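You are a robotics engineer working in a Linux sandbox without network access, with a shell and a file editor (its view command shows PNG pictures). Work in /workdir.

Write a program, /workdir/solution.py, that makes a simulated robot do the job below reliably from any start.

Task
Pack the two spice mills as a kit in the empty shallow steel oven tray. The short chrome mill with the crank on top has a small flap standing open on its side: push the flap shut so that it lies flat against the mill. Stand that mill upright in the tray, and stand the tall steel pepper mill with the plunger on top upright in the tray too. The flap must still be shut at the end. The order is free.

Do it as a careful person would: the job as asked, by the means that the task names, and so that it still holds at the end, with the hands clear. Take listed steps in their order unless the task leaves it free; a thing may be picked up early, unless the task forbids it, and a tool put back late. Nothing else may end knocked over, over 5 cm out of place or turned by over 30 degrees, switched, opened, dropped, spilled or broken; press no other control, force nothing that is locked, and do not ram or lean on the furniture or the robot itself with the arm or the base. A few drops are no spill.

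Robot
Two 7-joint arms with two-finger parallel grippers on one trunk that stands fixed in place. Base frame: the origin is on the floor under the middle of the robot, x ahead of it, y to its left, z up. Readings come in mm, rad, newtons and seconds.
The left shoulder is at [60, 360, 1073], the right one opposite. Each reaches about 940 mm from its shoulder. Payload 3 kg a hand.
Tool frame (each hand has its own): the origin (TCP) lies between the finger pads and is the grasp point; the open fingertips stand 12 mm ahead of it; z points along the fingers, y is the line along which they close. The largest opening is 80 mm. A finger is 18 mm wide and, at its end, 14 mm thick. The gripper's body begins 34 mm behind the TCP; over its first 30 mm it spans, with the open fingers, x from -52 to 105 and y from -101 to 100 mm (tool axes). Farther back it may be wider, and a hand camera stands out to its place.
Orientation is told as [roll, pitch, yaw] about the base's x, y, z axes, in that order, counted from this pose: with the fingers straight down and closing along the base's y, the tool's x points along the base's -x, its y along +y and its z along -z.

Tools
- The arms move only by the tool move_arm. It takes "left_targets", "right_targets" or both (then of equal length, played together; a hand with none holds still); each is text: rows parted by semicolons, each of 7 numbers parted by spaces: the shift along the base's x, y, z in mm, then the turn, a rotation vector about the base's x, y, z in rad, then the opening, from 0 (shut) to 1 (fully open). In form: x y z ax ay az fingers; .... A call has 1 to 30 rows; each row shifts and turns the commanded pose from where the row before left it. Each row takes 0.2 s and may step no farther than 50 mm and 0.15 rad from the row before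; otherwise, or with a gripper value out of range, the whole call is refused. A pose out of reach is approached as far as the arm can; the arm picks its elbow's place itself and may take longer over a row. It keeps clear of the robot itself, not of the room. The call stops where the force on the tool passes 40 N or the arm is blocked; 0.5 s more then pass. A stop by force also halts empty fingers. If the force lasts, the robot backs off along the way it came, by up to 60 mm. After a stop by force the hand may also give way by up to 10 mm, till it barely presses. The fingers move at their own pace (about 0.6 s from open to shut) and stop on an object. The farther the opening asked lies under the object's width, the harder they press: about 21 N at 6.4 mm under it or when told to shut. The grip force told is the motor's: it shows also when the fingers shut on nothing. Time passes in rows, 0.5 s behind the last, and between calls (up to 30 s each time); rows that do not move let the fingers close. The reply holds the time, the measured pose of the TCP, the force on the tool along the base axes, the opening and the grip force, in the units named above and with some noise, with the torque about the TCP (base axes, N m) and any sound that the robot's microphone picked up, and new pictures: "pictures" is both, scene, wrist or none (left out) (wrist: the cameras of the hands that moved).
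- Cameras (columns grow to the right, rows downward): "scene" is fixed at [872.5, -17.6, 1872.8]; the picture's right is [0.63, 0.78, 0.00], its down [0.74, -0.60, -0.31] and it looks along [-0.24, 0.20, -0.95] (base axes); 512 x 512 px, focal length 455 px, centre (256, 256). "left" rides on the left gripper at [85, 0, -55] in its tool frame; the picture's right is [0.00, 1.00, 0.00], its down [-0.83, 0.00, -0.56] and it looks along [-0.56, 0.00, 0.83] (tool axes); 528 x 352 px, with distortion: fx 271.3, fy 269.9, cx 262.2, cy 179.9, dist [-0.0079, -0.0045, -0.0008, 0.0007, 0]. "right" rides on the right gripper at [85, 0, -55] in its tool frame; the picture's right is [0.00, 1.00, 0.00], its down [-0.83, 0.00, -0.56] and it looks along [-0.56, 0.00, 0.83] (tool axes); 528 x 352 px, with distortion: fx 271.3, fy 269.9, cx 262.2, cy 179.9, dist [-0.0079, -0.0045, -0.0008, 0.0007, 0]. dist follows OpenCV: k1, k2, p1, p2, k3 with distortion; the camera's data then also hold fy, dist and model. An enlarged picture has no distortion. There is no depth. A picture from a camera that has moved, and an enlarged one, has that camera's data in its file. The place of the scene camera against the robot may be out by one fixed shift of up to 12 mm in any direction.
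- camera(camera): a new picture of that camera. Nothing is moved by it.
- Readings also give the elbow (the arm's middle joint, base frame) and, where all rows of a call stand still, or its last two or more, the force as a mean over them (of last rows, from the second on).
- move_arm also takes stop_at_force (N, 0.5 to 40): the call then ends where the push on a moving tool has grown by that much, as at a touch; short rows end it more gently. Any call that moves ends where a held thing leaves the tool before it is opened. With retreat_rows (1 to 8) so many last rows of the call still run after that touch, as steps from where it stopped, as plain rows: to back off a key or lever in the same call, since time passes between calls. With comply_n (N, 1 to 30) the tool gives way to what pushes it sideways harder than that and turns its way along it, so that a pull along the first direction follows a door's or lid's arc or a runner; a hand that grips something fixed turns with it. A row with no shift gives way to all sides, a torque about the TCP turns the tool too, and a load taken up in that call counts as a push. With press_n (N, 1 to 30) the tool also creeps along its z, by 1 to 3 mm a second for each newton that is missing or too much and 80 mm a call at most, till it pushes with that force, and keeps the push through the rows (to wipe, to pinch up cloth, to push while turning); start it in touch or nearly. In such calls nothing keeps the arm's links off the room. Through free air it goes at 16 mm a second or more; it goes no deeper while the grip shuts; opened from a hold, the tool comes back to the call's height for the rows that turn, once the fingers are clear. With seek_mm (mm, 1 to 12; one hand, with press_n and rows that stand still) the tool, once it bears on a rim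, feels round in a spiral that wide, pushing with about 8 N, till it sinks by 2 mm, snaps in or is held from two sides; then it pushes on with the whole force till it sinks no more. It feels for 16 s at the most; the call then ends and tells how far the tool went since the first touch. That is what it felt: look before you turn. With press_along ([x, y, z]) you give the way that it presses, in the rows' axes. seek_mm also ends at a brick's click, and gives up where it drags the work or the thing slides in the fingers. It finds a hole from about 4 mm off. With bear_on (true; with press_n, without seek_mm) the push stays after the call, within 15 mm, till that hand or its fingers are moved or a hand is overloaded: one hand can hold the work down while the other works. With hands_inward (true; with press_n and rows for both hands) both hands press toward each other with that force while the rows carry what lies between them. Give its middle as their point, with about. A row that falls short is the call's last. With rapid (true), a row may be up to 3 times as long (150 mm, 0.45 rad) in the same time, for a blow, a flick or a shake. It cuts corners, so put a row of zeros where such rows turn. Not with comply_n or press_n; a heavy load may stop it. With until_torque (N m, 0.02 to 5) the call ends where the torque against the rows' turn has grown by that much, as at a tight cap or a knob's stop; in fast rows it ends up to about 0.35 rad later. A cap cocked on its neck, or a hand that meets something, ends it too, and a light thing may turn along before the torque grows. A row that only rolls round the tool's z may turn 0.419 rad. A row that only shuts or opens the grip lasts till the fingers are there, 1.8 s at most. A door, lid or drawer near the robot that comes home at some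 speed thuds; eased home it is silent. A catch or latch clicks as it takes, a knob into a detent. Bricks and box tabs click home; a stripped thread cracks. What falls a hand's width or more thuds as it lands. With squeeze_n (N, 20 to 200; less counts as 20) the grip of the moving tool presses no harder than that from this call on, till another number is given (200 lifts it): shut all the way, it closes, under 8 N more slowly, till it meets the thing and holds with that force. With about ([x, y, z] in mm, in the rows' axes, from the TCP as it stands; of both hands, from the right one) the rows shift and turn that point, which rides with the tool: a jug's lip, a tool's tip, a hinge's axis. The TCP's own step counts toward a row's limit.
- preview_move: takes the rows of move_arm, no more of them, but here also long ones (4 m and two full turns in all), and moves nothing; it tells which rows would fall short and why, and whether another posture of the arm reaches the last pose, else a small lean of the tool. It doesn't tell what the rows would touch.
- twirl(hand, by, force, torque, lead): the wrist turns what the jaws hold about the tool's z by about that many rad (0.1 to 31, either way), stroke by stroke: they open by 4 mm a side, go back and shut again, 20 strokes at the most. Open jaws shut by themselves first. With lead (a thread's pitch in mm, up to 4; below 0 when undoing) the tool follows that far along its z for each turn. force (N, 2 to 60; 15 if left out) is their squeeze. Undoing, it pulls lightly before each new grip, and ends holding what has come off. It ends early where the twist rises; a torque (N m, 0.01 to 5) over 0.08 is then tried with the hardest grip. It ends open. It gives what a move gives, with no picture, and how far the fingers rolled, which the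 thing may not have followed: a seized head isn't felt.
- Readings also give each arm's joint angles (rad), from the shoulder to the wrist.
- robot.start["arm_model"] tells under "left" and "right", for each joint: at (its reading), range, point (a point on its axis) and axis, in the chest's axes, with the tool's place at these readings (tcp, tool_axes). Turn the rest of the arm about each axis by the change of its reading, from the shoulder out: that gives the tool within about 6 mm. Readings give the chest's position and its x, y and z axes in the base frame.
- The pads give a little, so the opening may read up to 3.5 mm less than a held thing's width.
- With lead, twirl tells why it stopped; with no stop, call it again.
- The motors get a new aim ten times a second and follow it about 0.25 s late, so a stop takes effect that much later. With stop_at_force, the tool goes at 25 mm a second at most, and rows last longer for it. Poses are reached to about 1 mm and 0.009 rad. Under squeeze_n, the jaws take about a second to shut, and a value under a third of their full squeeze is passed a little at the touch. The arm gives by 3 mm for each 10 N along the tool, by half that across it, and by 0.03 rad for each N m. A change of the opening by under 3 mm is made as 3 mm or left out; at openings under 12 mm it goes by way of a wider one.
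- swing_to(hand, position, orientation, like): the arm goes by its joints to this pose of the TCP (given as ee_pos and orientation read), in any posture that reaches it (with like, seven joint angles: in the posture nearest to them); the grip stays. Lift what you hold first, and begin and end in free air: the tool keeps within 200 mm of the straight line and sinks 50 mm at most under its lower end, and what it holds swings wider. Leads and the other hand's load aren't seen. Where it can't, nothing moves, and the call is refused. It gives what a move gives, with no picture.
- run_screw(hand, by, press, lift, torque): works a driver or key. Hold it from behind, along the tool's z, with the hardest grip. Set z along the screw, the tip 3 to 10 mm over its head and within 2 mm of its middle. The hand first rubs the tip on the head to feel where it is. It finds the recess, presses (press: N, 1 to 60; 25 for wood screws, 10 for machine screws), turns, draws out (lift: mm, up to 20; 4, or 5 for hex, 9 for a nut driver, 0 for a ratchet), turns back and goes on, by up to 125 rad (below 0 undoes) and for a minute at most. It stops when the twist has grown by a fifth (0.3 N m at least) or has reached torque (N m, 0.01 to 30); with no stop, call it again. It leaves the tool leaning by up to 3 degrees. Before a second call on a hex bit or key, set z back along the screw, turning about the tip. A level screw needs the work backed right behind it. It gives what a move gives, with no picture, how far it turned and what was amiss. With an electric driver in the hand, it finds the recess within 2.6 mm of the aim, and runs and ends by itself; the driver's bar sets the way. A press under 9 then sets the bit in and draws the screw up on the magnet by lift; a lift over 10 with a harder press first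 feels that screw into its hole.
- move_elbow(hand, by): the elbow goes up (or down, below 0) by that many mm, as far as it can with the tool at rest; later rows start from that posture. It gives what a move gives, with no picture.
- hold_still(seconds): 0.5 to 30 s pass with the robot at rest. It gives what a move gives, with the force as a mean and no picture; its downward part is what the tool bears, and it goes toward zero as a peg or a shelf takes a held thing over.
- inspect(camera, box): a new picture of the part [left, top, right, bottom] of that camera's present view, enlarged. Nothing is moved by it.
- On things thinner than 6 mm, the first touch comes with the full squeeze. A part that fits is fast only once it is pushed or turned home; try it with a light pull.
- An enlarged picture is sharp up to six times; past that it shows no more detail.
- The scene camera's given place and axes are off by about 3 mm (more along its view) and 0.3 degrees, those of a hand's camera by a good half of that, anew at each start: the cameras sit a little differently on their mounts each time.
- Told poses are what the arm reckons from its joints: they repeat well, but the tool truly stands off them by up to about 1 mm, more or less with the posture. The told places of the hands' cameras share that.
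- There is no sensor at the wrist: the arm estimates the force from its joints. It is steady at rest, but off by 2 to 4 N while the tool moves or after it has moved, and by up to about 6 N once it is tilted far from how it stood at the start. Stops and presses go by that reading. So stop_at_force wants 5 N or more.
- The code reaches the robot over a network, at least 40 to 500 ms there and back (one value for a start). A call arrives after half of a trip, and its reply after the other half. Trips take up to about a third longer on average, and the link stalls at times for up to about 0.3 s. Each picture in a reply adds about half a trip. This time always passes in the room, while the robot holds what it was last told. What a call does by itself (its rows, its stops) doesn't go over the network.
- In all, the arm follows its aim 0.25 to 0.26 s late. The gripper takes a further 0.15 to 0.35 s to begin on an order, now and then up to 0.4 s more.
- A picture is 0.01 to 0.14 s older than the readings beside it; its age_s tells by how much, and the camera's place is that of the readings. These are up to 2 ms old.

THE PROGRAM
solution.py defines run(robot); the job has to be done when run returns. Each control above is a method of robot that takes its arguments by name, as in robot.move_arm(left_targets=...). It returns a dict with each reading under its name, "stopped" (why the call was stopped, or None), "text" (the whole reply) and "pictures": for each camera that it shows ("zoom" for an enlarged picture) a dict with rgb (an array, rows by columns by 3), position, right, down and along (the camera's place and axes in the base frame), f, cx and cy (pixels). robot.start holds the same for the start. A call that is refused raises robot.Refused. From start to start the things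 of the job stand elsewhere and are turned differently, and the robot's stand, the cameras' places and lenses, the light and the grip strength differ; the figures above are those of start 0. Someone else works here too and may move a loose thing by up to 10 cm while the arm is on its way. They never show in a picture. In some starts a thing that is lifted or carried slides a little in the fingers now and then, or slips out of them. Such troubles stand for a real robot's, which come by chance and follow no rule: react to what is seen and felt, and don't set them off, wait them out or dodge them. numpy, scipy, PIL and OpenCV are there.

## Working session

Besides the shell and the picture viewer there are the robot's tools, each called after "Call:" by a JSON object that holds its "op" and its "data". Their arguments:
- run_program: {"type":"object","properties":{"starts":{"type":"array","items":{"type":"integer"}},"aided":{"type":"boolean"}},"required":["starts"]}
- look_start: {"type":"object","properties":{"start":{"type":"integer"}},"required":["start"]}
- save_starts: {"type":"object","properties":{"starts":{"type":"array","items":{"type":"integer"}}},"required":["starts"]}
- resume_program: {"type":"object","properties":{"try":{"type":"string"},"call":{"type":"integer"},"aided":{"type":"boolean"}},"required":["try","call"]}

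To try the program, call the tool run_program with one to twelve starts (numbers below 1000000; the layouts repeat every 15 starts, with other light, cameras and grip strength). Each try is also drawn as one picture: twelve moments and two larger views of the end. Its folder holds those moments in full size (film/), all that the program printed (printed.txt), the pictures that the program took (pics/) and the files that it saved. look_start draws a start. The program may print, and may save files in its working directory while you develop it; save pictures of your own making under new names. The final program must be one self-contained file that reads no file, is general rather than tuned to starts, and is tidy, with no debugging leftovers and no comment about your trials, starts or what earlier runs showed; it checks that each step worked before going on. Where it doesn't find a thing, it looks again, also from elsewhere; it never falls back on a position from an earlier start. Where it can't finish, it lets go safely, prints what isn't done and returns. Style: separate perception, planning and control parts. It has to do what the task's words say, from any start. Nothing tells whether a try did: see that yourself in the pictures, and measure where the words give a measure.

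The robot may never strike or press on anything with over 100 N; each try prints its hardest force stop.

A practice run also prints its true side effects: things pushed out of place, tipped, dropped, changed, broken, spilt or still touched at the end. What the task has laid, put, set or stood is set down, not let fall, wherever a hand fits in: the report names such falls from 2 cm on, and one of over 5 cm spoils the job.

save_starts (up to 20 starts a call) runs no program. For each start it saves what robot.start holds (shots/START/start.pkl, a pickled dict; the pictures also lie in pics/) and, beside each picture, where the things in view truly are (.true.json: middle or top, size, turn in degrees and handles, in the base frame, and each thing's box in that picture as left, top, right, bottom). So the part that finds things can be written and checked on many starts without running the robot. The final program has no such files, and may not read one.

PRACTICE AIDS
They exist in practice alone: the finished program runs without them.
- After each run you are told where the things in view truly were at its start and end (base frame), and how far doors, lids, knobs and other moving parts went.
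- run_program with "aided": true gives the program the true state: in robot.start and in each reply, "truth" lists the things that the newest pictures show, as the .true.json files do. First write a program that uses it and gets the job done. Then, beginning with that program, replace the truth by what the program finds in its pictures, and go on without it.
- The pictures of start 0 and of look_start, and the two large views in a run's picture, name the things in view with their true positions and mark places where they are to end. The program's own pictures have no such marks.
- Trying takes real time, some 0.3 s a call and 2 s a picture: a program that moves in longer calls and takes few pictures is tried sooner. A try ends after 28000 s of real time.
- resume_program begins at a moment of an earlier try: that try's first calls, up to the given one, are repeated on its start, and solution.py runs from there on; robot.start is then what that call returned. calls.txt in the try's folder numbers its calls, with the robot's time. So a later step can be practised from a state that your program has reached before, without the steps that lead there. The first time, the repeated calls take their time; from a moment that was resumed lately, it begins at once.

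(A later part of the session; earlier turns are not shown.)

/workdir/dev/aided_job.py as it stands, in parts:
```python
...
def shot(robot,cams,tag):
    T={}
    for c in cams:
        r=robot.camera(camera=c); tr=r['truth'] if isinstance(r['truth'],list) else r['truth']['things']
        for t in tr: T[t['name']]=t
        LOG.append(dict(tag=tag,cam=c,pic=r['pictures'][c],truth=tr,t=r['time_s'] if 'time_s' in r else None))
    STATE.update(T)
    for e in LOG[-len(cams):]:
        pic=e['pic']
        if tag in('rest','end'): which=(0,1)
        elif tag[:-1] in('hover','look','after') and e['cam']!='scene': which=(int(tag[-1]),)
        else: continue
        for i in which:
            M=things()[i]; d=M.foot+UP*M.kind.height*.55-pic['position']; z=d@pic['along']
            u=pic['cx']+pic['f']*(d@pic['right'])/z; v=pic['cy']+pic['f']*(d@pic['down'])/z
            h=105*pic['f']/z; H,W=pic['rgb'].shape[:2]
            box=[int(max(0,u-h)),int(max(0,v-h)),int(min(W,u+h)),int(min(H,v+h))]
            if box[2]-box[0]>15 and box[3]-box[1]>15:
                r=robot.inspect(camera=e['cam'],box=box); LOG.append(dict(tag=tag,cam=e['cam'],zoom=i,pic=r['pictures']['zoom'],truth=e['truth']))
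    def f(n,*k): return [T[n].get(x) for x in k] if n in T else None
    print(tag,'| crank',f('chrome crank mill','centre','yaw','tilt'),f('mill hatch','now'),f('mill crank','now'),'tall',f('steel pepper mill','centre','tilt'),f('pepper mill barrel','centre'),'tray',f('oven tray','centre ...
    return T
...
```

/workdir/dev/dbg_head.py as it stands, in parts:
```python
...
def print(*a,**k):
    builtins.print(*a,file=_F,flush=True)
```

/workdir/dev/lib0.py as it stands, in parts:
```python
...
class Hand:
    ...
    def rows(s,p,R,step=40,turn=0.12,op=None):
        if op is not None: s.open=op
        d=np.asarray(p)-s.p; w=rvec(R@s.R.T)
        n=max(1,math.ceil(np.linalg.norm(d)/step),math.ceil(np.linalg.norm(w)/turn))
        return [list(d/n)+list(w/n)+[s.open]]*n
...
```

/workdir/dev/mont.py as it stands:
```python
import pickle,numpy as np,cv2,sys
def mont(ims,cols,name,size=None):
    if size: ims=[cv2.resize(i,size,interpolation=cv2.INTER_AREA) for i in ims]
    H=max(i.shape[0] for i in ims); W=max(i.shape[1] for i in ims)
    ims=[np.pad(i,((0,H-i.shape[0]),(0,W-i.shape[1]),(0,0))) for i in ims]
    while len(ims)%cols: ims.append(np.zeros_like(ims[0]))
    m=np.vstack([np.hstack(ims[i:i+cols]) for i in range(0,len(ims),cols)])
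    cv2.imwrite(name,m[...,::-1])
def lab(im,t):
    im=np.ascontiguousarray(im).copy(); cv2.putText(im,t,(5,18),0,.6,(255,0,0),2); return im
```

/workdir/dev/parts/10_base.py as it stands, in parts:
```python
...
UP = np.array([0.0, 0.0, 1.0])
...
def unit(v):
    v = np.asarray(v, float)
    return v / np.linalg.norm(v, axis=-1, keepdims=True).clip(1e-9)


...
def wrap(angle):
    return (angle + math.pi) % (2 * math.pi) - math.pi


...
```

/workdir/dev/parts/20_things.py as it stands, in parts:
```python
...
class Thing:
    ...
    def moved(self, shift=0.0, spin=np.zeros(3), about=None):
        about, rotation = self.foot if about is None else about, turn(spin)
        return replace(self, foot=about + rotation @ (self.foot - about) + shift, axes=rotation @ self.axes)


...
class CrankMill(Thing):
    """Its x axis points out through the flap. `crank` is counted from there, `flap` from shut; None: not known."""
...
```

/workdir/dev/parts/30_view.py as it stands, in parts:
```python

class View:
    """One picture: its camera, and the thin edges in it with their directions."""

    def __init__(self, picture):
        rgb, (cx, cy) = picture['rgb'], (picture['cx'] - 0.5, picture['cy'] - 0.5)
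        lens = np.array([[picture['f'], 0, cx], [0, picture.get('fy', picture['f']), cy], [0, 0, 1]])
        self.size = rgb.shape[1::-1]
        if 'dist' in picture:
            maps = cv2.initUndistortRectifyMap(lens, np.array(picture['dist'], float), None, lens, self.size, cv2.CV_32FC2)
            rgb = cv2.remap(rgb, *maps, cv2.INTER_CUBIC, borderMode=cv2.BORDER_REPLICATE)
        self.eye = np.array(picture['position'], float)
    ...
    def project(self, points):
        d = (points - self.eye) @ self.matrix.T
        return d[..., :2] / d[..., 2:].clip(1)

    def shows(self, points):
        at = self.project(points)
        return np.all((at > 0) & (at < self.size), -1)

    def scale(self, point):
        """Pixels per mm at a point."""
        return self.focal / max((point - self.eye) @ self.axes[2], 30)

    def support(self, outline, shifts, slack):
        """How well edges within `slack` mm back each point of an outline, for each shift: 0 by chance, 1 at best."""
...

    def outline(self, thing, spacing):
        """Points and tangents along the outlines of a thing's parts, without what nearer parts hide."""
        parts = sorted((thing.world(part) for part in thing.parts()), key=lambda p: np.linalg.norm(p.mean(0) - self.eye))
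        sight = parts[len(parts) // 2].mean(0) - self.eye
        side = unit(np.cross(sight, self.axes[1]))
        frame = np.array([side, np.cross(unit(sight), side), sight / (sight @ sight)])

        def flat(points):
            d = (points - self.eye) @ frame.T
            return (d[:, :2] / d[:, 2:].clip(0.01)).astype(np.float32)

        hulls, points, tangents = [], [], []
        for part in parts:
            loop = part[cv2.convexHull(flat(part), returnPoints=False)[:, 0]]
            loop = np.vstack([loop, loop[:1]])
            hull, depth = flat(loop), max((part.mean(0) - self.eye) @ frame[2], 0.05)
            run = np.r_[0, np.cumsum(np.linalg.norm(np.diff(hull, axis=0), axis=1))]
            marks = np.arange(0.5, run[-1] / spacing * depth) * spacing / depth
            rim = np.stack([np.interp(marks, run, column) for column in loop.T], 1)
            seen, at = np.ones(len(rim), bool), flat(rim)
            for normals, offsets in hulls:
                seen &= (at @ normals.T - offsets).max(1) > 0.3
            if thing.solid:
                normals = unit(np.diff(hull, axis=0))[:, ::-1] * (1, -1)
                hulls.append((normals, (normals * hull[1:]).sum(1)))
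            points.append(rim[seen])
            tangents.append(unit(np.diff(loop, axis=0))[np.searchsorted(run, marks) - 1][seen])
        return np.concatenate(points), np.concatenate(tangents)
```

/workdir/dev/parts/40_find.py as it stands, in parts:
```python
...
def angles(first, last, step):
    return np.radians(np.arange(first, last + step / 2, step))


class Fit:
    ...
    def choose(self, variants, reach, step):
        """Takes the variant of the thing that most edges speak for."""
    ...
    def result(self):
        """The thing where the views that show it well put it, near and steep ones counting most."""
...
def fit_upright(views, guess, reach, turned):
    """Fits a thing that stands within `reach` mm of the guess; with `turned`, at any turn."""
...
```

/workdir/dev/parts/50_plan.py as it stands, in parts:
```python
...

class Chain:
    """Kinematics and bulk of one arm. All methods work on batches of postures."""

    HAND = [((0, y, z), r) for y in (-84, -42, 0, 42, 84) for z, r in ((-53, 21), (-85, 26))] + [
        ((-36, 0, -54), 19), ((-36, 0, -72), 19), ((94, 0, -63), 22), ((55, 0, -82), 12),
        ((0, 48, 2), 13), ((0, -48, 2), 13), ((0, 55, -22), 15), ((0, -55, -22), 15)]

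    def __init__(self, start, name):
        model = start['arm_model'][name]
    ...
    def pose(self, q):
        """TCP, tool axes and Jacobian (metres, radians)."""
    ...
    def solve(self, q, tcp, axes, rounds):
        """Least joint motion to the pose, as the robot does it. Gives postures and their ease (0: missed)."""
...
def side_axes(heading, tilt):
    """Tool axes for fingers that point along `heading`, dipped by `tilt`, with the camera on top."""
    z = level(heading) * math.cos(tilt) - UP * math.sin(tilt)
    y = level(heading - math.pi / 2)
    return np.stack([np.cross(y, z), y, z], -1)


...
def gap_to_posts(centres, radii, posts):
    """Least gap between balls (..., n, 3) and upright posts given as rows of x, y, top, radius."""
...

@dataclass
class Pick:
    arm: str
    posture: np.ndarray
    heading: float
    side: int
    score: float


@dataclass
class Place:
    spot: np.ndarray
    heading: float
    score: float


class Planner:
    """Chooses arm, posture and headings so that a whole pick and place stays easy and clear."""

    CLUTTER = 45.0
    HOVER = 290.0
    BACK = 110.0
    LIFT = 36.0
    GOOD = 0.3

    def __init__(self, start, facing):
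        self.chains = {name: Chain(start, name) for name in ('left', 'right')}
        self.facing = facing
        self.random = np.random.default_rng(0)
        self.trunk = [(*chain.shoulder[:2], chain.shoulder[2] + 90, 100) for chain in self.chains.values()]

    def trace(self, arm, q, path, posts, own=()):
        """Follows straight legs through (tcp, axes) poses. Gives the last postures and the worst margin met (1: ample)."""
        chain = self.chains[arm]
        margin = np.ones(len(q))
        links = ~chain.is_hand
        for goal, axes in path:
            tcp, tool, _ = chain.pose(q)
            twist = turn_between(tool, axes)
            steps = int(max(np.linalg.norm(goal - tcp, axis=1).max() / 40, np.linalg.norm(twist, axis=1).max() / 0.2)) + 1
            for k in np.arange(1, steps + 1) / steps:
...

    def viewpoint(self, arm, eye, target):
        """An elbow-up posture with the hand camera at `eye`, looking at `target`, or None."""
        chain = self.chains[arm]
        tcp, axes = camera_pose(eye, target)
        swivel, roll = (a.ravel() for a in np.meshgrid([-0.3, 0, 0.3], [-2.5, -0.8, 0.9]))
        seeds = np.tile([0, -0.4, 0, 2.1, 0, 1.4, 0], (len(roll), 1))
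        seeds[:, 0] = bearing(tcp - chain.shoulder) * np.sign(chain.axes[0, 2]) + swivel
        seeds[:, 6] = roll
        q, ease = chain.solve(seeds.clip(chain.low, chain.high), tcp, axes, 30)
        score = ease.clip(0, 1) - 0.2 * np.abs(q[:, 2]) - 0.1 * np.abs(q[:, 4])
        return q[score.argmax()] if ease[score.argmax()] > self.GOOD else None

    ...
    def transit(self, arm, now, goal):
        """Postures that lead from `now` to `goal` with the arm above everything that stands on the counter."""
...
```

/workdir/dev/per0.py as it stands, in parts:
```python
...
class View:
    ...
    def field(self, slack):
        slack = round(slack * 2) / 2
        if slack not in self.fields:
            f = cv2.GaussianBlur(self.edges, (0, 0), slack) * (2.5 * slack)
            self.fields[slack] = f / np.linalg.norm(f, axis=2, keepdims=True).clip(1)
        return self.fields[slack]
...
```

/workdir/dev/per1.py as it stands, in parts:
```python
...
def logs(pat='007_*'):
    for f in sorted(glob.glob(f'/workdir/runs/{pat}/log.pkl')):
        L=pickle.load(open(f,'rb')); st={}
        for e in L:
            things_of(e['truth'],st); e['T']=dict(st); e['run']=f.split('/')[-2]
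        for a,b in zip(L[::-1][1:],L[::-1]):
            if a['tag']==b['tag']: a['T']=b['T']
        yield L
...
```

View /workdir/dev/a.png

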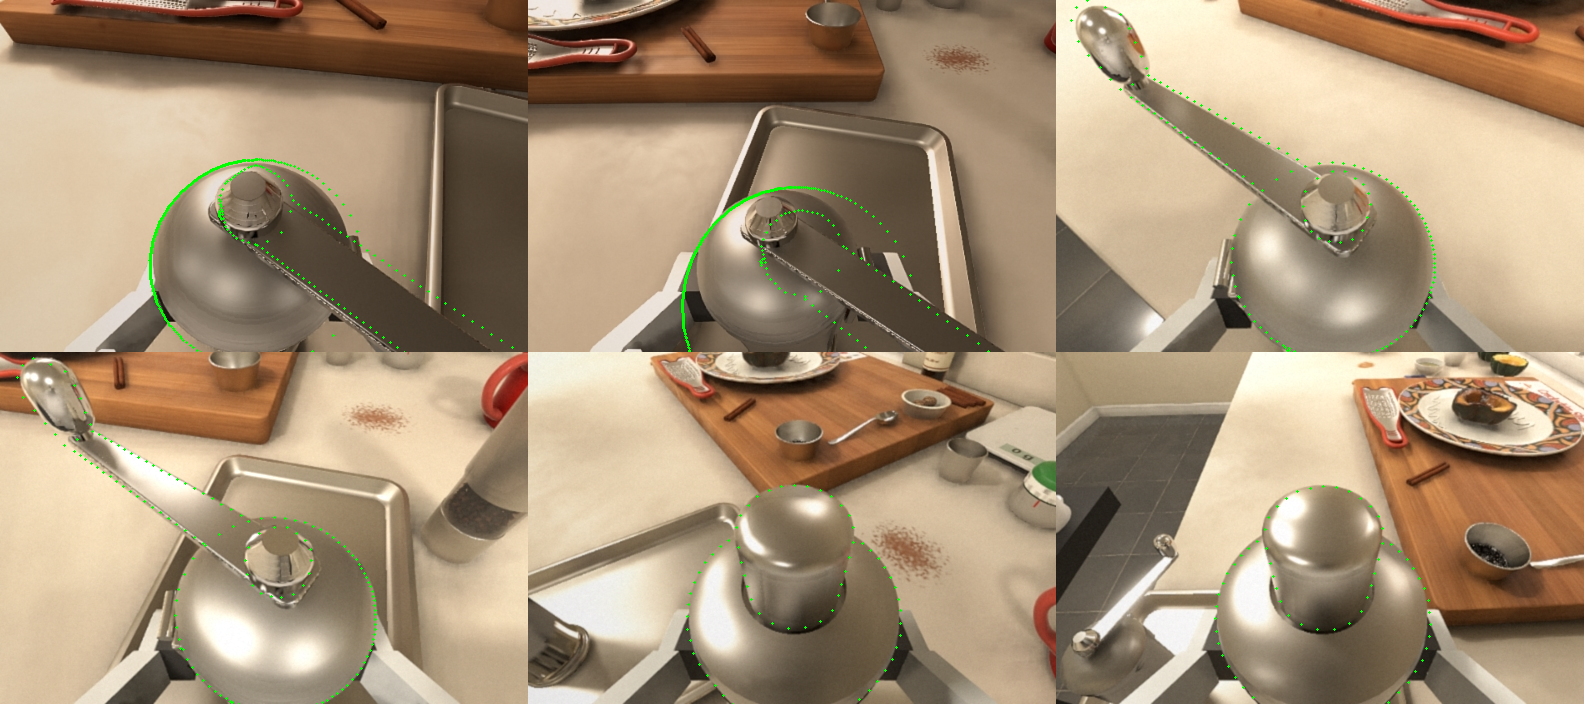

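```bash
cd /workdir/dev; python3 - <<'E'
s=open('parts/30_view.py').read()
s=s[:s.index('    def outline(')]+'''    def outline(self, thing, spacing):
        """Points and tangents along the outlines of a thing's parts, without what nearer parts hide."""
        parts = sorted(map(thing.world, thing.parts()), key=lambda part: np.linalg.norm(part.mean(0) - self.eye))
        hulls, points, tangents = [], [], []
        for part in parts:
            order = cv2.convexHull(self.project(part).astype(np.float32), returnPoints=False)[:, 0]
            loop = part[np.r_[order, order[0]]]
            sides, rays = np.diff(loop, axis=0), unit(loop[1:] - self.eye)
            run = np.r_[0, np.linalg.norm(sides - rays * (sides * rays).sum(1)[:, None], axis=1).cumsum()]
            marks = np.arange(spacing / 2, run[-1], spacing)
            rim = np.stack([np.interp(marks, run, column) for column in loop.T], 1)
            seen, at = np.ones(len(rim), bool), self.project(rim)
            for normals, offsets in hulls:
                seen &= (at @ normals.T - offsets).max(1) > 0
            if thing.solid:
                hull = self.project(loop)
                normals = unit(np.diff(hull, axis=0))[:, ::-1] * (1, -1)
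                hulls.append((normals, (normals * hull[1:]).sum(1) + 0.3 * self.scale(loop[0])))
            points.append(rim[seen])
            tangents.append(unit(sides)[np.searchsorted(run, marks) - 1][seen])
        return np.concatenate(points), np.concatenate(tangents)
'''
open('parts/30_view.py','w').write(s)
E
export OMP_NUM_THREADS=1 OPENBLAS_NUM_THREADS=1; (python3 t6.py '00[67]_*' > o0.txt 2>&1 & python3 t5.py '007_*' > o1.txt 2>&1; wait); tail -16 o0.txt; grep -E "^007|FALSE|look|rest" o1.txt
```

```text
007_start2701 0 over [ 0.58 14.    0.24  3.64] [564.  34. 920.] [569.56  36.84 923.62] 7
007_start2701 0 down [ 0.62 13.    0.11  4.03] [565.  34. 904.] [571.    35.34 907.05] 6
(0, 'down') 24 min [ 0.61 -3.  ] med [0.75 0.   0.19 1.58] max [ 0.88 13.    0.42  4.03]
(0, 'grip') 24 min [ 0.65 -4.  ] med [0.77 0.   0.   1.54] max [0.86 3.   0.   3.04]
(0, 'lift') 24 min [ 0.64 -4.  ] med [0.77 0.   0.35 1.58] max [0.86 2.   0.77 3.04]
(0, 'over') 24 min [ 0.58 -4.  ] med [0.76 0.   0.31 1.58] max [ 0.85 14.    0.98  3.64]
(1, 'down') 23 min [ 0.65 -3.  ] med [0.71 0.   0.24 2.06] max [0.88 4.   0.63 3.16]
(1, 'grip') 23 min [ 0.6 -4. ] med [0.71 0.   0.   2.  ] max [0.89 4.   0.   3.5 ]
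(1, 'lift') 23 min [ 0.65 -4.  ] med [0.7  0.   0.13 1.58] max [0.89 4.   0.64 3.5 ]
(1, 'over') 23 min [ 0.64 -3.  ] med [0.71 0.   0.33 2.06] max [0.88 4.   0.73 3.04]
37.68781495094299
007_start100079 rest True [ 0.78  0.61 10.01  1.    1.    0.  ]
007_start1500 rest True [0.81 0.63 9.54 1.   1.   0.  ]
007_start7746 rest True [ 0.83  0.62 10.99  1.    1.    0.  ]
007_start7746 end True [0.78 0.6  8.33 0.21 0.21 0.  ]
007_start7746 end True [0.96 0.74 8.83]
(0, 'FALSE end', True) 11 min [0.28 0.24] med [0.32 0.26] max [0.36 0.31]
(0, 'FALSE look1', True) 11 min [0.23 0.23] med [0.31 0.31] max [0.33 0.33]
(0, 'FALSE rest', True) 12 min [0.26 0.23] med [0.33 0.25] max [0.39 0.29]
(0, 'look0', False) 12 min [0.46 0.46] med [0.54 0.54 1.66 0.71 0.71 0.  ] max [0.64 0.64 3.64 1.69 1.69 5.  ]
(0, 'look0', True) 12 min [0.52 0.52] med [0.59 0.59 1.59 1.34 1.34 0.  ] max [0.66 0.66 3.69 2.58 2.58 5.  ]
(0, 'rest', True) 12 min [0.75 0.6 ] med [0.82 0.63 5.62 0.5  0.5  0.  ] max [ 0.88  0.66 10.99  1.    1.    0.  ]
(1, 'FALSE end', True) 11 min [0.27 0.17] med [0.43 0.22] max [0.5  0.28]
(1, 'FALSE look0', True) 12 min [0.12 0.12] med [0.18 0.18] max [0.31 0.31]
(1, 'FALSE rest', True) 12 min [0.19 0.11] med [0.29 0.18] max [0.38 0.22]
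(1, 'look1', False) 11 min [0.56 0.56] med [0.65 0.65 1.91] max [0.67 0.67 3.5 ]
(1, 'look1', True) 11 min [0.63 0.63] med [0.7 0.7 1.8] max [0.75 0.75 3.56]
(1, 'rest', True) 12 min [0.84 0.71] med [0.9  0.75 3.94] max [0.98 0.79 6.27]
```

```bash
cd /workdir/dev; cat > t7.py <<'E'
from per1 import *
rng=np.random.default_rng(0)
def ev(f,th):
    e=0
    for v,s in zip(f.views,f.shifts):
        o=v.outline(th.moved(s),2); e+=v.support(o,np.zeros((1,3)),.7).sum()-CHANCE*v.shows(o[0]).sum()
    return e
for L in logs('007_*'):
    out=[]
    for tag in ('rest','end'):
        E=[e for e in L if e['tag']==tag and e.get('zoom')==0]
        if not E: continue
        V=[View(e['pic']) for e in E]; T=E[-1]['T'][0]
        f=fit_upright(V,CrankMill(T.foot+np.r_[rng.uniform(-8,8,2),0]),20,True); r=f.result(); m=f.thing
        f.choose([replace(T,flap=None,foot=m.foot)],2,.5); m=f.thing; e0=ev(f,m)
        A=angles(-180,176,4); S=np.array([ev(f,replace(m.moved(spin=a*UP),crank=m.crank-a,flap=m.OPEN))-e0 for a in A])
        out.append(f'{tag} flap {np.degrees(r.flap):.0f} dyaw {np.degrees(wrap(r.yaw-T.yaw)):.0f} open@0 {S[45]:.0f} other {S[np.abs(A)>.4].max():.0f} ang '+str(np.array([ev(f,replace(m,flap=a))-e0 for a in angles(0,50,10)]).round().astype(int)))
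    print(' | '.join(out))
E
export OMP_NUM_THREADS=1 OPENBLAS_NUM_THREADS=1; python3 t7.py
```

```text
rest flap 40 dyaw -1 open@0 31 other -1 ang [11 -2 -6 -8 31 13] | end flap 10 dyaw 0 open@0 -20 other -14 ang [ -3  14  -4 -12 -20 -26]
rest flap 40 dyaw -1 open@0 33 other -9 ang [15 -1 -7 -2 33 19] | end flap 0 dyaw -1 open@0 -33 other -22 ang [  6  -6 -26 -29 -33 -34]
rest flap 40 dyaw -1 open@0 30 other -2 ang [-19 -20 -23  -4  30   3] | end flap 0 dyaw 0 open@0 -25 other -23 ang [ 10  -2 -15 -23 -25 -28]
rest flap 40 dyaw -1 open@0 40 other -11 ang [ 8 -1 -6 10 40 30]
rest flap 40 dyaw -1 open@0 28 other -10 ang [ -7 -16 -28 -14  28  12] | end flap 0 dyaw 1 open@0 -25 other -19 ang [ 15   0 -24 -28 -25 -28]
rest flap 40 dyaw 0 open@0 29 other -2 ang [  1 -13 -10  -1  29  22] | end flap 5 dyaw 0 open@0 -28 other -12 ang [ 21  27  -9 -20 -28 -34]
rest flap 45 dyaw 2 open@0 35 other -12 ang [ -8 -12  -8  -2  35  18] | end flap 0 dyaw 0 open@0 -26 other -22 ang [  8   0 -11  -6 -26 -34]
rest flap 40 dyaw 0 open@0 25 other 1 ang [ 6  0  2  5 25 15] | end flap 5 dyaw -1 open@0 -28 other -18 ang [ 11  19  -1 -17 -28 -36]
rest flap 40 dyaw 0 open@0 26 other -2 ang [-14 -11 -13  -3  26   9] | end flap 5 dyaw -1 open@0 -27 other -15 ang [  7   1 -19 -25 -27 -26]
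rest flap 40 dyaw -1 open@0 31 other -6 ang [-21 -21 -15  -6  31  10] | end flap 0 dyaw -1 open@0 -25 other -21 ang [  8  -1 -18 -23 -25 -26]
rest flap 40 dyaw 0 open@0 49 other -15 ang [  2 -11 -13   9  49  36] | end flap 5 dyaw -1 open@0 -25 other -11 ang [ 23  14 -10 -19 -25 -30]
rest flap 40 dyaw 0 open@0 28 other 3 ang [ -7 -16 -15  -2  28  12] | end flap 0 dyaw 0 open@0 -34 other -18 ang [ 12   6 -29 -32 -34 -37]
```

```bash
cd /workdir/dev; cp -r parts parts_aided; cat > parts/10_base.py <<'E'
"""Packs two spice mills upright in an oven tray, with the crank mill's flap pushed shut.

Each mill is taken from the side. The crank mill is met square to its flap, so that one finger
pushes the flap shut before the jaws close over it. Lengths are in mm, angles in radians.
"""
import math
from dataclasses import dataclass, field, replace

import cv2
import numpy as np
from scipy import ndimage
from scipy.spatial.transform import Rotation

COUNTER_Z = 900.0
UP = np.array([0.0, 0.0, 1.0])
TOOL_DOWN = np.diag([-1.0, 1.0, -1.0])
HAND_CAMERA_AT = np.array([85.0, 0.0, -55.0])
HAND_CAMERA_AXES = np.array([[0, 1, 0], [-0.8266, 0, -0.5628], [-0.5628, 0, 0.8266]])
ARMS = ('left', 'right')
CAMERAS = ('scene', *ARMS)


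# ---------------------------------------------------------------- geometry

def unit(v):
    v = np.asarray(v, float)
    return v / np.linalg.norm(v, axis=-1, keepdims=True).clip(1e-9)


def level(angle):
    """Level unit vector(s) with the given bearing."""
    return np.stack([np.cos(angle), np.sin(angle), np.zeros_like(angle, float)], -1)


def bearing(v):
    return np.arctan2(v[..., 1], v[..., 0])


def wrap(angle):
    return (angle + math.pi) % math.tau - math.pi


def angles(first, last, step):
    """A range given in degrees, both ends included."""
    return np.radians(np.arange(first, last + step / 2, step))


def apart(a, b):
    """Level distance between points."""
    return np.linalg.norm((a - b)[..., :2], axis=-1)


def at_height(point, z):
    return np.array([point[0], point[1], z])


def turn(vector):
    return Rotation.from_rotvec(vector).as_matrix()


def turn_between(start, end):
    """Rotation vector(s), in base axes, that take the axes `start` to `end`."""
    m = end @ np.swapaxes(start, -1, -2)
    sine = np.stack([m[..., 2, 1] - m[..., 1, 2], m[..., 0, 2] - m[..., 2, 0], m[..., 1, 0] - m[..., 0, 1]], -1)
    angle = np.arctan2(np.linalg.norm(sine, axis=-1), np.trace(m, axis1=-1, axis2=-2) - 1)
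    return unit(sine) * angle[..., None]
E
cat > parts/20_things.py <<'E'


# ---------------------------------------------------------------- the things

def lathe(*profile, sides=32):
    """Corners of a turned solid, from (radius, height) pairs."""
    ring = level(np.arange(sides) * math.tau / sides)
    return np.concatenate([radius * ring + height * UP for radius, height in profile])


def block(xs, ys, zs):
    return np.array([(x, y, z) for x in xs for y in ys for z in zs], float)


def plate(half_length, half_width, corner, height):
    """Corners of a level rounded rectangle."""
    arc = level((np.arange(24) + 0.5) * math.tau / 24)
    return corner * arc + np.sign(arc) * (half_length - corner, half_width - corner, 0) + height * UP


@dataclass(frozen=True, eq=False)
class Thing:
    """The middle of a thing's underside and its own axes. Each kind tells its shape as convex `parts`."""

    foot: np.ndarray
    axes: np.ndarray = field(default_factory=lambda: np.eye(3))
    solid = True

    @property
    def yaw(self):
        return bearing(self.axes[:, 0])

    def world(self, local):
        return self.foot + local @ self.axes.T

    def local(self, point):
        return (point - self.foot) @ self.axes

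    def corners(self):
        return self.world(np.vstack(self.parts()))

    def moved(self, shift=0.0, spin=0.0):
        """Shifted, and spun about the upright through its foot."""
        return replace(self, foot=self.foot + shift, axes=turn(spin * UP) @ self.axes if spin else self.axes)


@dataclass(frozen=True, eq=False)
class Tray(Thing):
    name = 'oven tray'
    solid = False
    FLOOR, WALL = 4.0, 13.0
    HALF = np.array([122.0, 82.0])

    def parts(self):
        return [plate(*self.HALF + self.WALL, 22, 15.5), plate(*self.HALF, 13, self.FLOOR)]

    def inset(self, point):
        """How far inside the edge of the tray's floor a point lies."""
        return (self.HALF - np.abs(self.local(point)[..., :2])).min(-1)

    def ground(self, point):
        """The point's place on the tray's floor or on the counter."""
        return at_height(point, COUNTER_Z + self.FLOOR * (self.inset(point) > 0))

    def holds(self, mill):
        return self.inset(mill.foot) > mill.RADIUS - 6

    def rim_under(self, mill):
        return abs(self.inset(mill.foot) + self.WALL / 2) < mill.RADIUS + self.WALL / 2 + 5


@dataclass(frozen=True, eq=False)
class Mill(Thing):
    """GRIP is the height at which it is held, TILT how far the fingers dip, WIDTH what the jaws then read."""

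    flap_open = False

    def posts(self):
        """The room that it takes, as rows of x, y, top and radius."""
        return np.array([(*self.foot + UP * self.HEIGHT, self.RADIUS)])


@dataclass(frozen=True, eq=False)
class TallMill(Mill):
    name = 'tall pepper mill'
    HEIGHT, RADIUS, GRIP, TILT, WIDTH = 205.0, 27.0, 132.0, math.radians(14), 52.0

    def parts(self):
        return [lathe((24.5, 0), (24.5, 36)), lathe((24, 36), (24, 71)), lathe((26.5, 71), (26.5, 161)),
                lathe((26.5, 161), (26.5, 164)), lathe((26.5, 164), (26.5, 176.5), (20, 183)),
                lathe((11, 181), (11, 202), (9, 204.5), sides=16)]


@dataclass(frozen=True, eq=False)
class CrankMill(Mill):
    """Its x axis points out through the flap. `crank` is counted from there, `flap` from shut; None: not known."""

    crank: float | None = None
    flap: float | None = None
    name = 'crank mill'
    HEIGHT, RADIUS, GRIP, TILT, WIDTH = 131.0, 26.0, 67.0, math.radians(20), 46.5
    USUAL_CRANK, USUAL_FLAP = math.radians(-38), math.radians(40)

    @property
    def flap_open(self):
        return self.flap > math.radians(17)

    def parts(self):
        parts = [lathe((24, 0), (23.5, 4)), lathe((23, 2), (20.5, 95)),
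                 lathe((22.7, 104), (22.7, 106), (20, 110), (10, 113)), lathe((6, 119), (6, 124), (2, 130), sides=12)]
        if self.crank is not None:
            bar = np.vstack([block([-4], [-5, 5], [119.5, 121.5]), block([64], [-3.5, 3.5], [119.5, 121.5])])
            knob = lathe((4, 120), (5.5, 132), (5.5, 136), (1, 140), sides=12) + (66, 0, 0)
            parts += [part @ turn(self.crank * UP).T for part in (bar, knob)]
        if self.flap is not None:
            parts.append(block([0, 1], [-8.5, 8.5], [0, 38]) @ turn([0, self.flap, 0]).T + (22.3, 0, 57))
        return parts

    def posts(self):
        crank = [(*self.world(reach * level(self.crank) + top * UP), 9) for reach, top in ((42, 123), (66, 142))]
        return np.vstack([super().posts(), crank])
E
python3 - <<'E'
s=open('parts/30_view.py').read()
s=s.replace("\n\nclass View:","\n\n# ---------------------------------------------------------------- perception\n\nclass View:",1)
open('parts/30_view.py','w').write(s)
E
cat > parts/40_find.py <<'E'


CHANCE = 0.25  # the support that a well placed wrong outline gets


def lattice(reach, step):
    """Level shifts on a square grid."""
    ticks = step * np.arange(-round(reach / step), round(reach / step) + 1)
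    return np.stack(np.meshgrid(ticks, ticks, [0.0], indexing='ij'), -1).reshape(-1, 3)


def sweep(view, thing, tiles, step):
    """Map of a view's support for a thing, over tiles x tiles squares of 25 x 25 places around it."""
    tile, found = lattice(12 * step, step), np.zeros((tiles, 25, tiles, 25))
    for i, j in np.ndindex(tiles, tiles):
        there = thing.moved(25 * step * np.array([i - (tiles - 1) / 2, j - (tiles - 1) / 2, 0]))
        if view.shows(there.foot + 60 * UP + tile[::12]).any():
            outline = view.outline(there, 1.5 * step)
            seen = view.shows(outline[0][::len(outline[0]) // 6] + tile[:, None]).mean(1)
            found[i, :, j] = (view.support(outline, tile, step / 2).mean(1) - CHANCE * seen).reshape(25, 25)
    return found.reshape(25 * tiles, -1)


def candidates(views, variants, reach, step):
    """Yields the places within `reach` that the views speak for most, each with its best variant, best first."""
    tiles, spread = math.ceil(2 * reach / step / 25), 2 * round(8 / step) + 1
    maps = np.array([sum(ndimage.maximum_filter(sweep(view, variant, tiles, step), spread).clip(-0.1) for view in views)
                     for variant in variants])
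    maps = ndimage.gaussian_filter(maps, (0, 0.8, 0.8))
    best = maps.max(0)
    while best.max() > -0.05:
        i, j = np.unravel_index(best.argmax(), best.shape)
        yield variants[maps[:, i, j].argmax()].moved(step * np.array([i - (len(best) - 1) / 2, j - (len(best) - 1) / 2, 0]))
        best[max(i - 8, 0):i + 9, max(j - 8, 0):j + 9] = -1


class Fit:
    """A thing fitted to several views. Each view may shift it a little, as no camera sits just where it is told."""

    def __init__(self, views, thing):
        self.views, self.thing = views, thing
        self.shifts = np.zeros((len(views), 3))
        self.scores = np.zeros(len(views))

    def choose(self, variants, reach, step):
        """Takes the variant of the thing that most edges speak for."""
        grid, trials = lattice(reach, step), []
        for variant in variants:
            evidence, shifts, scores = 0.0, [], []
            for view, shift in zip(self.views, self.shifts):
                outline = view.outline(variant.moved(shift), max(2 * step, 2))
                totals = view.support(outline, grid, max(0.6 * step, 0.7)).sum(1)
                seen = view.shows(outline[0] + grid[totals.argmax()])
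                evidence += totals.max() - CHANCE * seen.sum()
                shifts.append(shift + grid[totals.argmax()])
                scores.append(totals.max() / max(seen.sum(), 0.6 * len(seen)))
            trials.append((evidence, variant, np.array(shifts), np.array(scores)))
        _, self.thing, self.shifts, self.scores = max(trials, key=lambda trial: trial[0])

    def spun(self, limit, step):
        return [self.thing.moved(spin=angle) for angle in angles(-limit, limit, step)]

    def result(self):
        """The thing where the views put it, near and steep ones counting most; None where they don't bear it out."""
        if (self.scores - 0.3).clip(0).sum() < (0.12 if len(self.views) == 1 else 0.33):
            return None
        sights = np.array([view.eye for view in self.views]) - self.thing.foot
        errors = 1 + 0.006 * (sights ** 2).sum(1) / sights[:, 2]
        weights = (self.scores - 0.3).clip(0, 0.25) / errors ** 2
        weights *= apart(self.shifts, self.shifts[weights.argmax()]) < 22
        return self.thing.moved(weights @ self.shifts / weights.sum())


def fit_standing(views, guess):
    """Fits a thing that stands about where it is guessed. A crank mill's turn need not be known."""
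    fit = Fit(views, guess)
    if isinstance(guess, Tray):
        fit.choose(fit.spun(8, 2), 18, 3)
        fit.choose(fit.spun(1.5, 0.5), 3, 1)
    elif isinstance(guess, TallMill):
        fit.choose([guess], 20, 2)
    elif guess.crank is None:
        fit.thing = replace(guess, crank=guess.USUAL_CRANK)
        fit.choose(fit.spun(180, 6), 20, 2)
        fit.choose(fit.spun(4, 1), 2, 1)
        mill = fit.thing
        opened = [replace(mill.moved(spin=angle), crank=mill.crank - angle, flap=mill.USUAL_FLAP)
                  for angle in angles(-180, 176, 4)]
        fit.choose([mill, replace(mill, flap=0.0), *opened], 0, 1)
        fit.choose([replace(fit.thing, flap=angle) for angle in angles(0, 70, 5)], 0, 1)
    else:
        fit.choose(fit.spun(12, 4), 20, 2)
        fit.choose(fit.spun(3, 1), 2, 1)
    fit.choose([fit.thing], 1.5, 0.5)
    return fit.result()


def fit_held(view, expected):
    """Fits a mill that may have slid down between the pads, seen from close above."""
    fit = Fit([view], expected)
    fit.choose([expected.moved(-drop * UP) for drop in range(-6, 48, 2)], 12, 1)
    fit.choose([fit.thing.moved(-drop * UP) for drop in range(-2, 3)], 1, 0.5)
    return fit.result()


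class Eyes:
    """Takes the pictures and finds the things in them."""

    def __init__(self, robot):
        self.robot = robot

    def look(self, *cameras):
        return {camera: View(self.robot.camera(camera=camera)['pictures'][camera]) for camera in cameras}

    def _enlarged(self, camera, view, mill):
        middle = mill.world(UP * mill.HEIGHT * 0.55)
        if view.scale(middle) > 1.5:
            return view
        box = view.project(middle) + 115 * view.scale(middle) * np.array([[-1], [1]])
        box = box.clip(0, view.size).astype(int).ravel().tolist()
        return View(self.robot.inspect(camera=camera, box=box)['pictures']['zoom'])

    def confirm(self, views, guess):
        """The thing as a closer look shows it near the guess, or None."""
        close = [self._enlarged(camera, view, guess) if isinstance(guess, Mill) else view
                 for camera, view in views.items() if view.shows(guess.corners()).mean() > 0.45]
        return fit_standing(close, guess) if close else None

    def tray(self, views, centre, reach):
        variants = [Tray(centre).moved(spin=angle) for angle in angles(0, 174, 6)]
        guess = next(candidates(views.values(), variants, reach, 8), None)
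        return guess and self.confirm(views, guess)

    def mill(self, views, kind, centre, reach, tray, others):
        """Searches for a standing mill of that kind within `reach` of the centre, apart from the other mills."""
        guesses = (guess for guess in candidates(views.values(), [kind(centre)], reach, 4)
                   if all(apart(guess.foot, other.foot) > 40 for other in others))
        for _, guess in zip(range(5), guesses):
            mill = self.confirm(views, kind(tray.ground(guess.foot)) if tray else guess)
            if mill:
                return mill
        return None
E
python3 - <<'E'
s=open('parts_aided/50_plan.py').read()
s=s[s.index('class Chain:'):]
s="\n\n# ---------------------------------------------------------------- planning\n\n"+s
a=s.index('@dataclass\nclass Pick:')
s=s[:a]+'''@dataclass
class Pick:
    arm: str
    posture: np.ndarray
    heading: float
    flap_side: int
    score: float


class Planner:
    """Chooses arm, posture and headings so that a whole pick and place stays easy and clear."""

    CLUTTER = 45.0
    HOVER = 290.0
    LIFT = 42.0
    SETBACK = 4.0
    GOOD = 0.3

    def __init__(self, start, facing):
        self.chains = {name: Chain(start, name) for name in ARMS}
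        self.facing = facing
        self.random = np.random.default_rng(0)
        self.trunk = [(*chain.shoulder[:2], chain.shoulder[2] + 90, 100) for chain in self.chains.values()]

    def grip_point(self, mill, foot, heading):
        return foot + UP * mill.GRIP - self.SETBACK * side_axes(heading, mill.TILT)[..., 2]

    def approach(self, mill, foot, heading):
        """The TCP's three stations on the way to a grip: high behind the mill, lower, and right before it."""
        grip, ahead = self.grip_point(mill, foot, heading), level(heading)
        back = grip - 110 * ahead
        return back + UP * (self.HOVER - mill.GRIP), back + UP * 70, grip - 55 * ahead

    def _trace(self, arm, q, path, posts, own=()):
        """Follows straight legs through (tcp, axes) poses. Gives the last postures and the worst margins (1: ample)."""
        chain = self.chains[arm]
        margin, links = np.ones(len(q)), ~chain.is_hand
        for goal, axes in path:
            tcp, tool, _ = chain.pose(q)
            twist = turn_between(tool, axes)
            length = max(np.linalg.norm(goal - tcp, axis=1).max() / 40, np.linalg.norm(twist, axis=1).max() / 0.2)
            for share in np.linspace(0, 1, int(length) + 2)[1:]:
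                q, ease = chain.solve(q, tcp + share * (goal - tcp), turn(share * twist) @ tool, 2)
                balls = chain.balls(q)
                height = (balls[:, links, 2] - chain.radii[links]).min(1) - COUNTER_Z
                margin = np.min([margin, ease, (height - self.CLUTTER) / 20,
                                 gap_to_posts(balls, chain.radii, posts) / 35,
                                 gap_to_posts(balls[:, links], chain.radii[links], own) / 35,
                                 gap_to_posts(balls[:, 4:], chain.radii[4:], self.trunk) / 35], axis=0)
        return q, margin

    def _from_behind(self, heading):
        """Cost of reaching in from the far side, where the clutter stands."""
        off = np.abs(wrap(heading - self.facing))
        return 0.05 * off + 1.5 * (off - math.radians(95)).clip(0)

    def _headings(self, mill):
        """Rows of heading, the side of the tool's y on which the flap then is (0: none) and cost."""
        if isinstance(mill, CrankMill):
            return np.array([(mill.yaw + side * (math.pi / 2 + skew), side, 0.9 * skew)
                             for side in (-1, 1) for skew in angles(0, 24, 12)])
        return np.array([(self.facing + angle, 0, 0.0) for angle in angles(-105, 105, 15)])

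    @staticmethod
    def _spots(tray, mill, others):
        """Rows of a place in the tray and its cost: well inside, and at the end farther from the other mill."""
        local = np.array([(x, y, tray.FLOOR) for x in (-75, -62, 62, 75) for y in (-28, 0, 28)])
        local = local[(np.abs(local[:, 0]) < 70) | (local[:, 1] == 0)]
        spots = tray.world(local)
        cost = np.abs(local[:, 1]) / 400 + (np.abs(local[:, 0]) - 62) / 100
        if len(others) and isinstance(mill, CrankMill):
            distance = apart(spots, others[0][:3])
            cost += (distance.max() - distance) / 300
        return spots, cost

    def _grips(self, arm, now, mill, others):
        """The best postures to grip in, with their hover postures, headings, flap sides, margins and costs."""
        chain = self.chains[arm]
        options = self._headings(mill)
        options = options[self._from_behind(options[:, 0]) < 0.9]
        heading, side, cost = np.repeat(options, 1200 // len(options), axis=0).T
        grip, axes = self.grip_point(mill, mill.foot, heading), side_axes(heading, mill.TILT)
        q, ease = chain.solve(self.random.uniform(chain.low, chain.high, (len(heading), 7)), grip, axes, 25)
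        easy = np.flatnonzero(ease > self.GOOD)
        if not len(easy):
            return None
        keep = easy[np.unique(np.c_[np.round(q / 0.25), heading][easy], axis=0, return_index=True)[1]]
        q, heading, side, cost, grip, axes = (a[keep] for a in (q, heading, side, cost, grip, axes))
        path = [(point, axes) for point in (grip, *self.approach(mill, mill.foot, heading)[::-1])]
        hover, margin = self._trace(arm, q, path, others, mill.posts())
        cost = cost + self._from_behind(heading) + 0.02 * np.abs(hover - now).sum(1)
        best = [i for i in np.argsort(cost - margin)[:14] if margin[i] > self.GOOD]
        return [a[best] for a in (q, hover, heading, side, margin, cost)] if best else None

    def _carries(self, arm, q, heading, mill, tray, others):
        """For each gripping posture: the best spot and heading to set the mill down, their margin and cost."""
        spots, spot_cost = self._spots(tray, mill, others)
        ends = self.facing + angles(-105, 105, 15)
        i, j, k = np.indices((len(q), len(spots), len(ends))).reshape(3, -1)
        end, spot, swing = ends[k], spots[j], wrap(ends[k] - heading[i])
        axes, grip = side_axes(end, mill.TILT), self.grip_point(mill, spot, end)
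        lifted = self.grip_point(mill, at_height(mill.foot, COUNTER_Z + self.LIFT), heading[i])
        hover, _, front = self.approach(mill, spot, end)
        path = [(lifted, side_axes(heading[i], mill.TILT)), (grip + UP * (self.LIFT - tray.FLOOR), axes),
                (grip, axes), (front, axes), (hover, axes)]
        margin = self._trace(arm, q[i], path, others)[1]
        own = mill.posts()
        for share in np.linspace(0, 1, 15)[1:]:
            swung = (own[:, :3] - mill.foot) @ turn(-share * swing[:, None] * UP)
            carried = (mill.foot + share * (spot - mill.foot))[:, None] + swung * (1, 1, 0)
            margin = np.minimum(margin, gap_to_posts(carried, own[:, 3], others) / 25)
        cost = spot_cost[j] + self._from_behind(end) + 0.08 * np.abs(swing) + 9 * (np.abs(swing) > 2.6)
        merit = (margin - cost - 9 * (margin < self.GOOD)).reshape(len(q), -1)
        best = merit.argmax(1) + np.arange(len(q)) * merit.shape[1]
        return spot[best], end[best], margin[best], cost[best]

    def pick(self, postures, mill, tray, others):
        """How to take a mill so that it can also be put in the tray, or None."""
        found = []
        for arm, now in postures.items():
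            distance = np.linalg.norm(mill.foot - self.chains[arm].shoulder)
            grips = self._grips(arm, now, mill, others) if distance < 980 else None
            if grips is None:
                continue
            q, hover, heading, side, margin, cost = grips
            if not tray.holds(mill):
                _, _, onward, extra = self._carries(arm, q, heading, mill, tray, others)
                cost = cost + np.where(onward > self.GOOD, extra, 2)
                margin = np.minimum(margin, onward)
            merit = margin - cost - distance / 1200
            i = merit.argmax()
            found.append(Pick(arm, hover[i], wrap(heading[i]), int(side[i]), merit[i]))
        return max(found, key=lambda pick: pick.score, default=None)

    def place(self, arm, posture, heading, mill, tray, others):
        """The spot in the tray and the heading there for a mill that is held, or None."""
        spot, end, margin, _ = (a[0] for a in self._carries(arm, posture[None], np.array([heading]), mill, tray, others))
        return (spot, end) if margin > self.GOOD / 2 else None

'''+s[s.index('    def viewpoint('):]
open('parts/50_plan.py','w').write(s)
E
cat > parts/60_arm.py <<'E'


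# ---------------------------------------------------------------- control

class Arm:
    """Moves one arm and keeps its latest readings."""

    def __init__(self, robot, name, planner):
        self.robot, self.name, self.planner = robot, name, planner
        self.chain = planner.chains[name]
        self.opening = 1.0
        self._read(robot.start)

    def _read(self, reply):
        self.tcp = np.array(reply[f'{self.name}_ee_pos'], float)
        self.axes = Rotation.from_euler('xyz', reply[f'{self.name}_orientation']).as_matrix() @ TOOL_DOWN
        self.posture = np.array(reply[f'{self.name}_joint angles'], float)
        self.gap = reply[f'{self.name}_finger_gap']
        self.stopped = reply['stopped']

    @property
    def heading(self):
        return bearing(self.axes[:, 2])

    def _play(self, rows, **options):
        for first in range(0, len(rows), 30):
            text = '; '.join(' '.join(f'{value:.4f}' for value in row) for row in rows[first:first + 30])
            self._read(self.robot.move_arm(**{f'{self.name}_targets': text}, **options))
            if self.stopped:
                return False
        return True

    def move(self, tcp, axes=None, step=35.0, **options):
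        """Goes straight to the pose, `step` mm a row. False where it was stopped or fell short."""
        shift = tcp - self.tcp
        twist = turn_between(self.axes, self.axes if axes is None else axes)
        count = int(max(np.linalg.norm(shift) / step, np.linalg.norm(twist) / min(0.14, step / 200 + 0.02))) + 1
        done = self._play([[*shift / count, *twist / count, self.opening]] * count, **options)
        return done and np.linalg.norm(self.tcp - tcp) < 6

    def jaws(self, *openings):
        """Takes the jaws through the openings and lets them settle."""
        self.opening = openings[-1]
        self._play([[0.0] * 6 + [value] for value in (*openings, self.opening, self.opening)])

    def swing(self, goal):
        """Goes by the joints to a posture in free air. False where it didn't get there."""
        if np.abs(self.posture - goal).max() < 0.05:
            return True
        for q in self.planner.transit(self.name, self.posture, goal):
            tcp, axes, _ = (a[0] for a in self.chain.pose(q[None]))
            orientation = Rotation.from_matrix(axes @ TOOL_DOWN).as_euler('xyz')
            try:
                self._read(self.robot.swing_to(hand=self.name, position=tcp.tolist(),
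                                               orientation=orientation.tolist(), like=q.tolist()))
            except self.robot.Refused:
                continue
            if self.stopped:
                return False
        return np.abs(self.posture - goal).max() < 0.35

    def rise(self):
        if self.tcp[2] < COUNTER_Z + self.planner.HOVER - 10:
            self.move(at_height(self.tcp, COUNTER_Z + self.planner.HOVER + 5))
E
cat > parts/70_job.py <<'E'


class Setback(Exception):
    """A step didn't work out; the hand is free again and the job goes on from a new look."""


class Transfer:
    """One go at a mill: reach it, shut its flap, grip it, carry it to the tray and stand it there."""

    LEG = 55.0

    def __init__(self, eyes, planner, arm, pick, mill, tray, others):
        self.eyes, self.planner, self.arm, self.pick = eyes, planner, arm, pick
        self.mill, self.tray, self.others = mill, tray, others
        self.slide = 0.0

    def run(self):
        self.reach()
        try:
            self.take()
            if not self.tray.holds(self.mill):
                self.carry()
        finally:
            self.let_go()

    def _require(self, condition, trouble):
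        if not condition:
            raise Setback(f'{self.mill.name}: {trouble}')

    def _view(self):
        return self.eyes.look(self.arm.name)[self.arm.name]

    def _sight(self, leeway):
        """Finds the standing mill anew with the hand's own camera."""
        mill = self.eyes.confirm(self.eyes.look(self.arm.name), self.mill)
        self._require(mill and apart(mill.foot, self.mill.foot) < leeway
                      and abs(wrap(mill.yaw - self.mill.yaw)) < math.radians(11), 'not where it was seen')
        self.mill = mill

    def _check_others(self, views):
        """Follows other mills that have been moved. One that is hidden counts as unmoved. True if any was moved."""
        before = self.others
        self.others = [self.eyes.confirm(views, other)
                       or self.eyes.mill(views, type(other), other.foot, 140, self.tray, [self.mill]) or other
                       for other in before]
        return any(apart(a.foot, b.foot) > 20 for a, b in zip(before, self.others))

    def _check_tray(self, views):
        """Follows the tray. True if it has been moved."""
        before = self.tray
        self.tray = self.eyes.tray(views, before.foot, 190) or before
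        return apart(before.foot, self.tray.foot) > 12 or abs(math.sin(before.yaw - self.tray.yaw)) > 0.1

    def reach(self):
        """Brings the open jaws before the mill, with a new look at each station."""
        arm, heading = self.arm, self.pick.heading
        axes = side_axes(heading, self.mill.TILT)
        past_flap = 10.5 * self.pick.flap_side * axes[:, 1]
        self._require(arm.swing(self.pick.posture), 'the arm did not get there')
        self._sight(22)
        self._require(not self._check_others(self.eyes.look(*CAMERAS)), 'the other mill was moved')
        for station, step in ((1, 30), (2, 20)):
            point = self.planner.approach(self.mill, self.mill.foot, heading)[station]
            self._require(arm.move(point + past_flap, axes, step), 'the way to it is blocked')
            self._sight(15)

    def take(self):
        """Pushes the flap in with one finger, where there is one, and closes the jaws on the mill."""
        arm, heading = self.arm, self.pick.heading
        axes, grip = side_axes(heading, self.mill.TILT), self.planner.grip_point(self.mill, self.mill.foot, heading)
        if self.pick.flap_side:
            outward = self.pick.flap_side * axes[:, 1]
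            ahead = level(heading) * math.cos(self.mill.yaw - heading)
            path = [(grip + 10.5 * outward + 42 * ahead, 12), (grip - 7 * outward + 25 * ahead, 3),
                    (grip + 1.7 * outward, 4)]
        else:
            path = [(grip, 12)]
        for point, step in path:
            self._require(arm.move(point, axes, step), 'the fingers were stopped')
        arm.jaws(0.0)
        self._require(abs(arm.gap - self.mill.WIDTH) < 4, f'the jaws read {arm.gap:.0f} mm')
        if self.pick.flap_side:
            self.mill = replace(self.mill, flap=0.0)
        seen = fit_held(self._view(), self.mill)
        self._require(seen, 'not seen between the fingers')
        self.gripped = (seen, arm.tcp, arm.axes)

    def _carried(self, mill):
        """Where a mill that stood so at the grip is now, if it hasn't slid."""
        _, tcp, axes = self.gripped
        rotation = self.arm.axes @ axes.T
        return replace(mill, foot=self.arm.tcp + rotation @ (mill.foot - tcp), axes=rotation @ mill.axes)

    def _hanging(self):
        return self._carried(self.mill).moved(-self.slide * UP)

    def _check_hold(self):
        """Makes sure that the mill is still in the jaws, and measures how far it has slid. True while it sits well."""
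        self._require(self.arm.gap > self.mill.WIDTH - 12, 'it slipped out of the fingers')
        expected = self._carried(self.gripped[0])
        seen = fit_held(self._view(), expected)
        if seen:
            slide = expected.foot[2] - seen.foot[2]
            self.slide = slide if slide > 3 else 0.0
        return bool(seen) and self.slide < 22

    def _travel(self, foot, heading):
        """Carries the mill level above the rim, leg by leg. False where it had to stop short of the place."""
        arm = self.arm
        for _ in range(40):
            height = COUNTER_Z + self.planner.LIFT + self.slide
            goal = self.planner.grip_point(self.mill, at_height(foot, height), heading)
            swing = wrap(heading - arm.heading)
            legs = math.ceil(max(apart(goal, arm.tcp) / self.LEG, abs(swing) / 0.4, 1))
            if goal[2] - arm.tcp[2] > 5:
                done, last = arm.move(at_height(arm.tcp, goal[2]), step=10), False
            else:
                axes = side_axes(arm.heading + swing / legs, self.mill.TILT)
                done, last = arm.move(arm.tcp + (goal - arm.tcp) / legs, axes, 12), legs == 1
            firm = self._check_hold()
            if done and last:
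                return True
            if not (done and firm) and not self.tray.rim_under(self._hanging()):
                return False
        return False

    def _lower(self):
        """Sets the mill down by touch. False where it comes to rest above the ground."""
        arm = self.arm
        for _ in range(3):
            hanging = self._hanging()
            drop = hanging.foot[2] - self.tray.ground(hanging.foot)[2]
            if drop > 22:
                arm.move(arm.tcp - UP * (drop - 18), step=6, stop_at_force=12)
            else:
                touched = not arm.move(arm.tcp - UP * (drop + 6), step=2, stop_at_force=7)
            self._check_hold()
        return True

    def carry(self):
        pass

    def let_go(self):
        pass
E
echo
```

```text
(no output)
```

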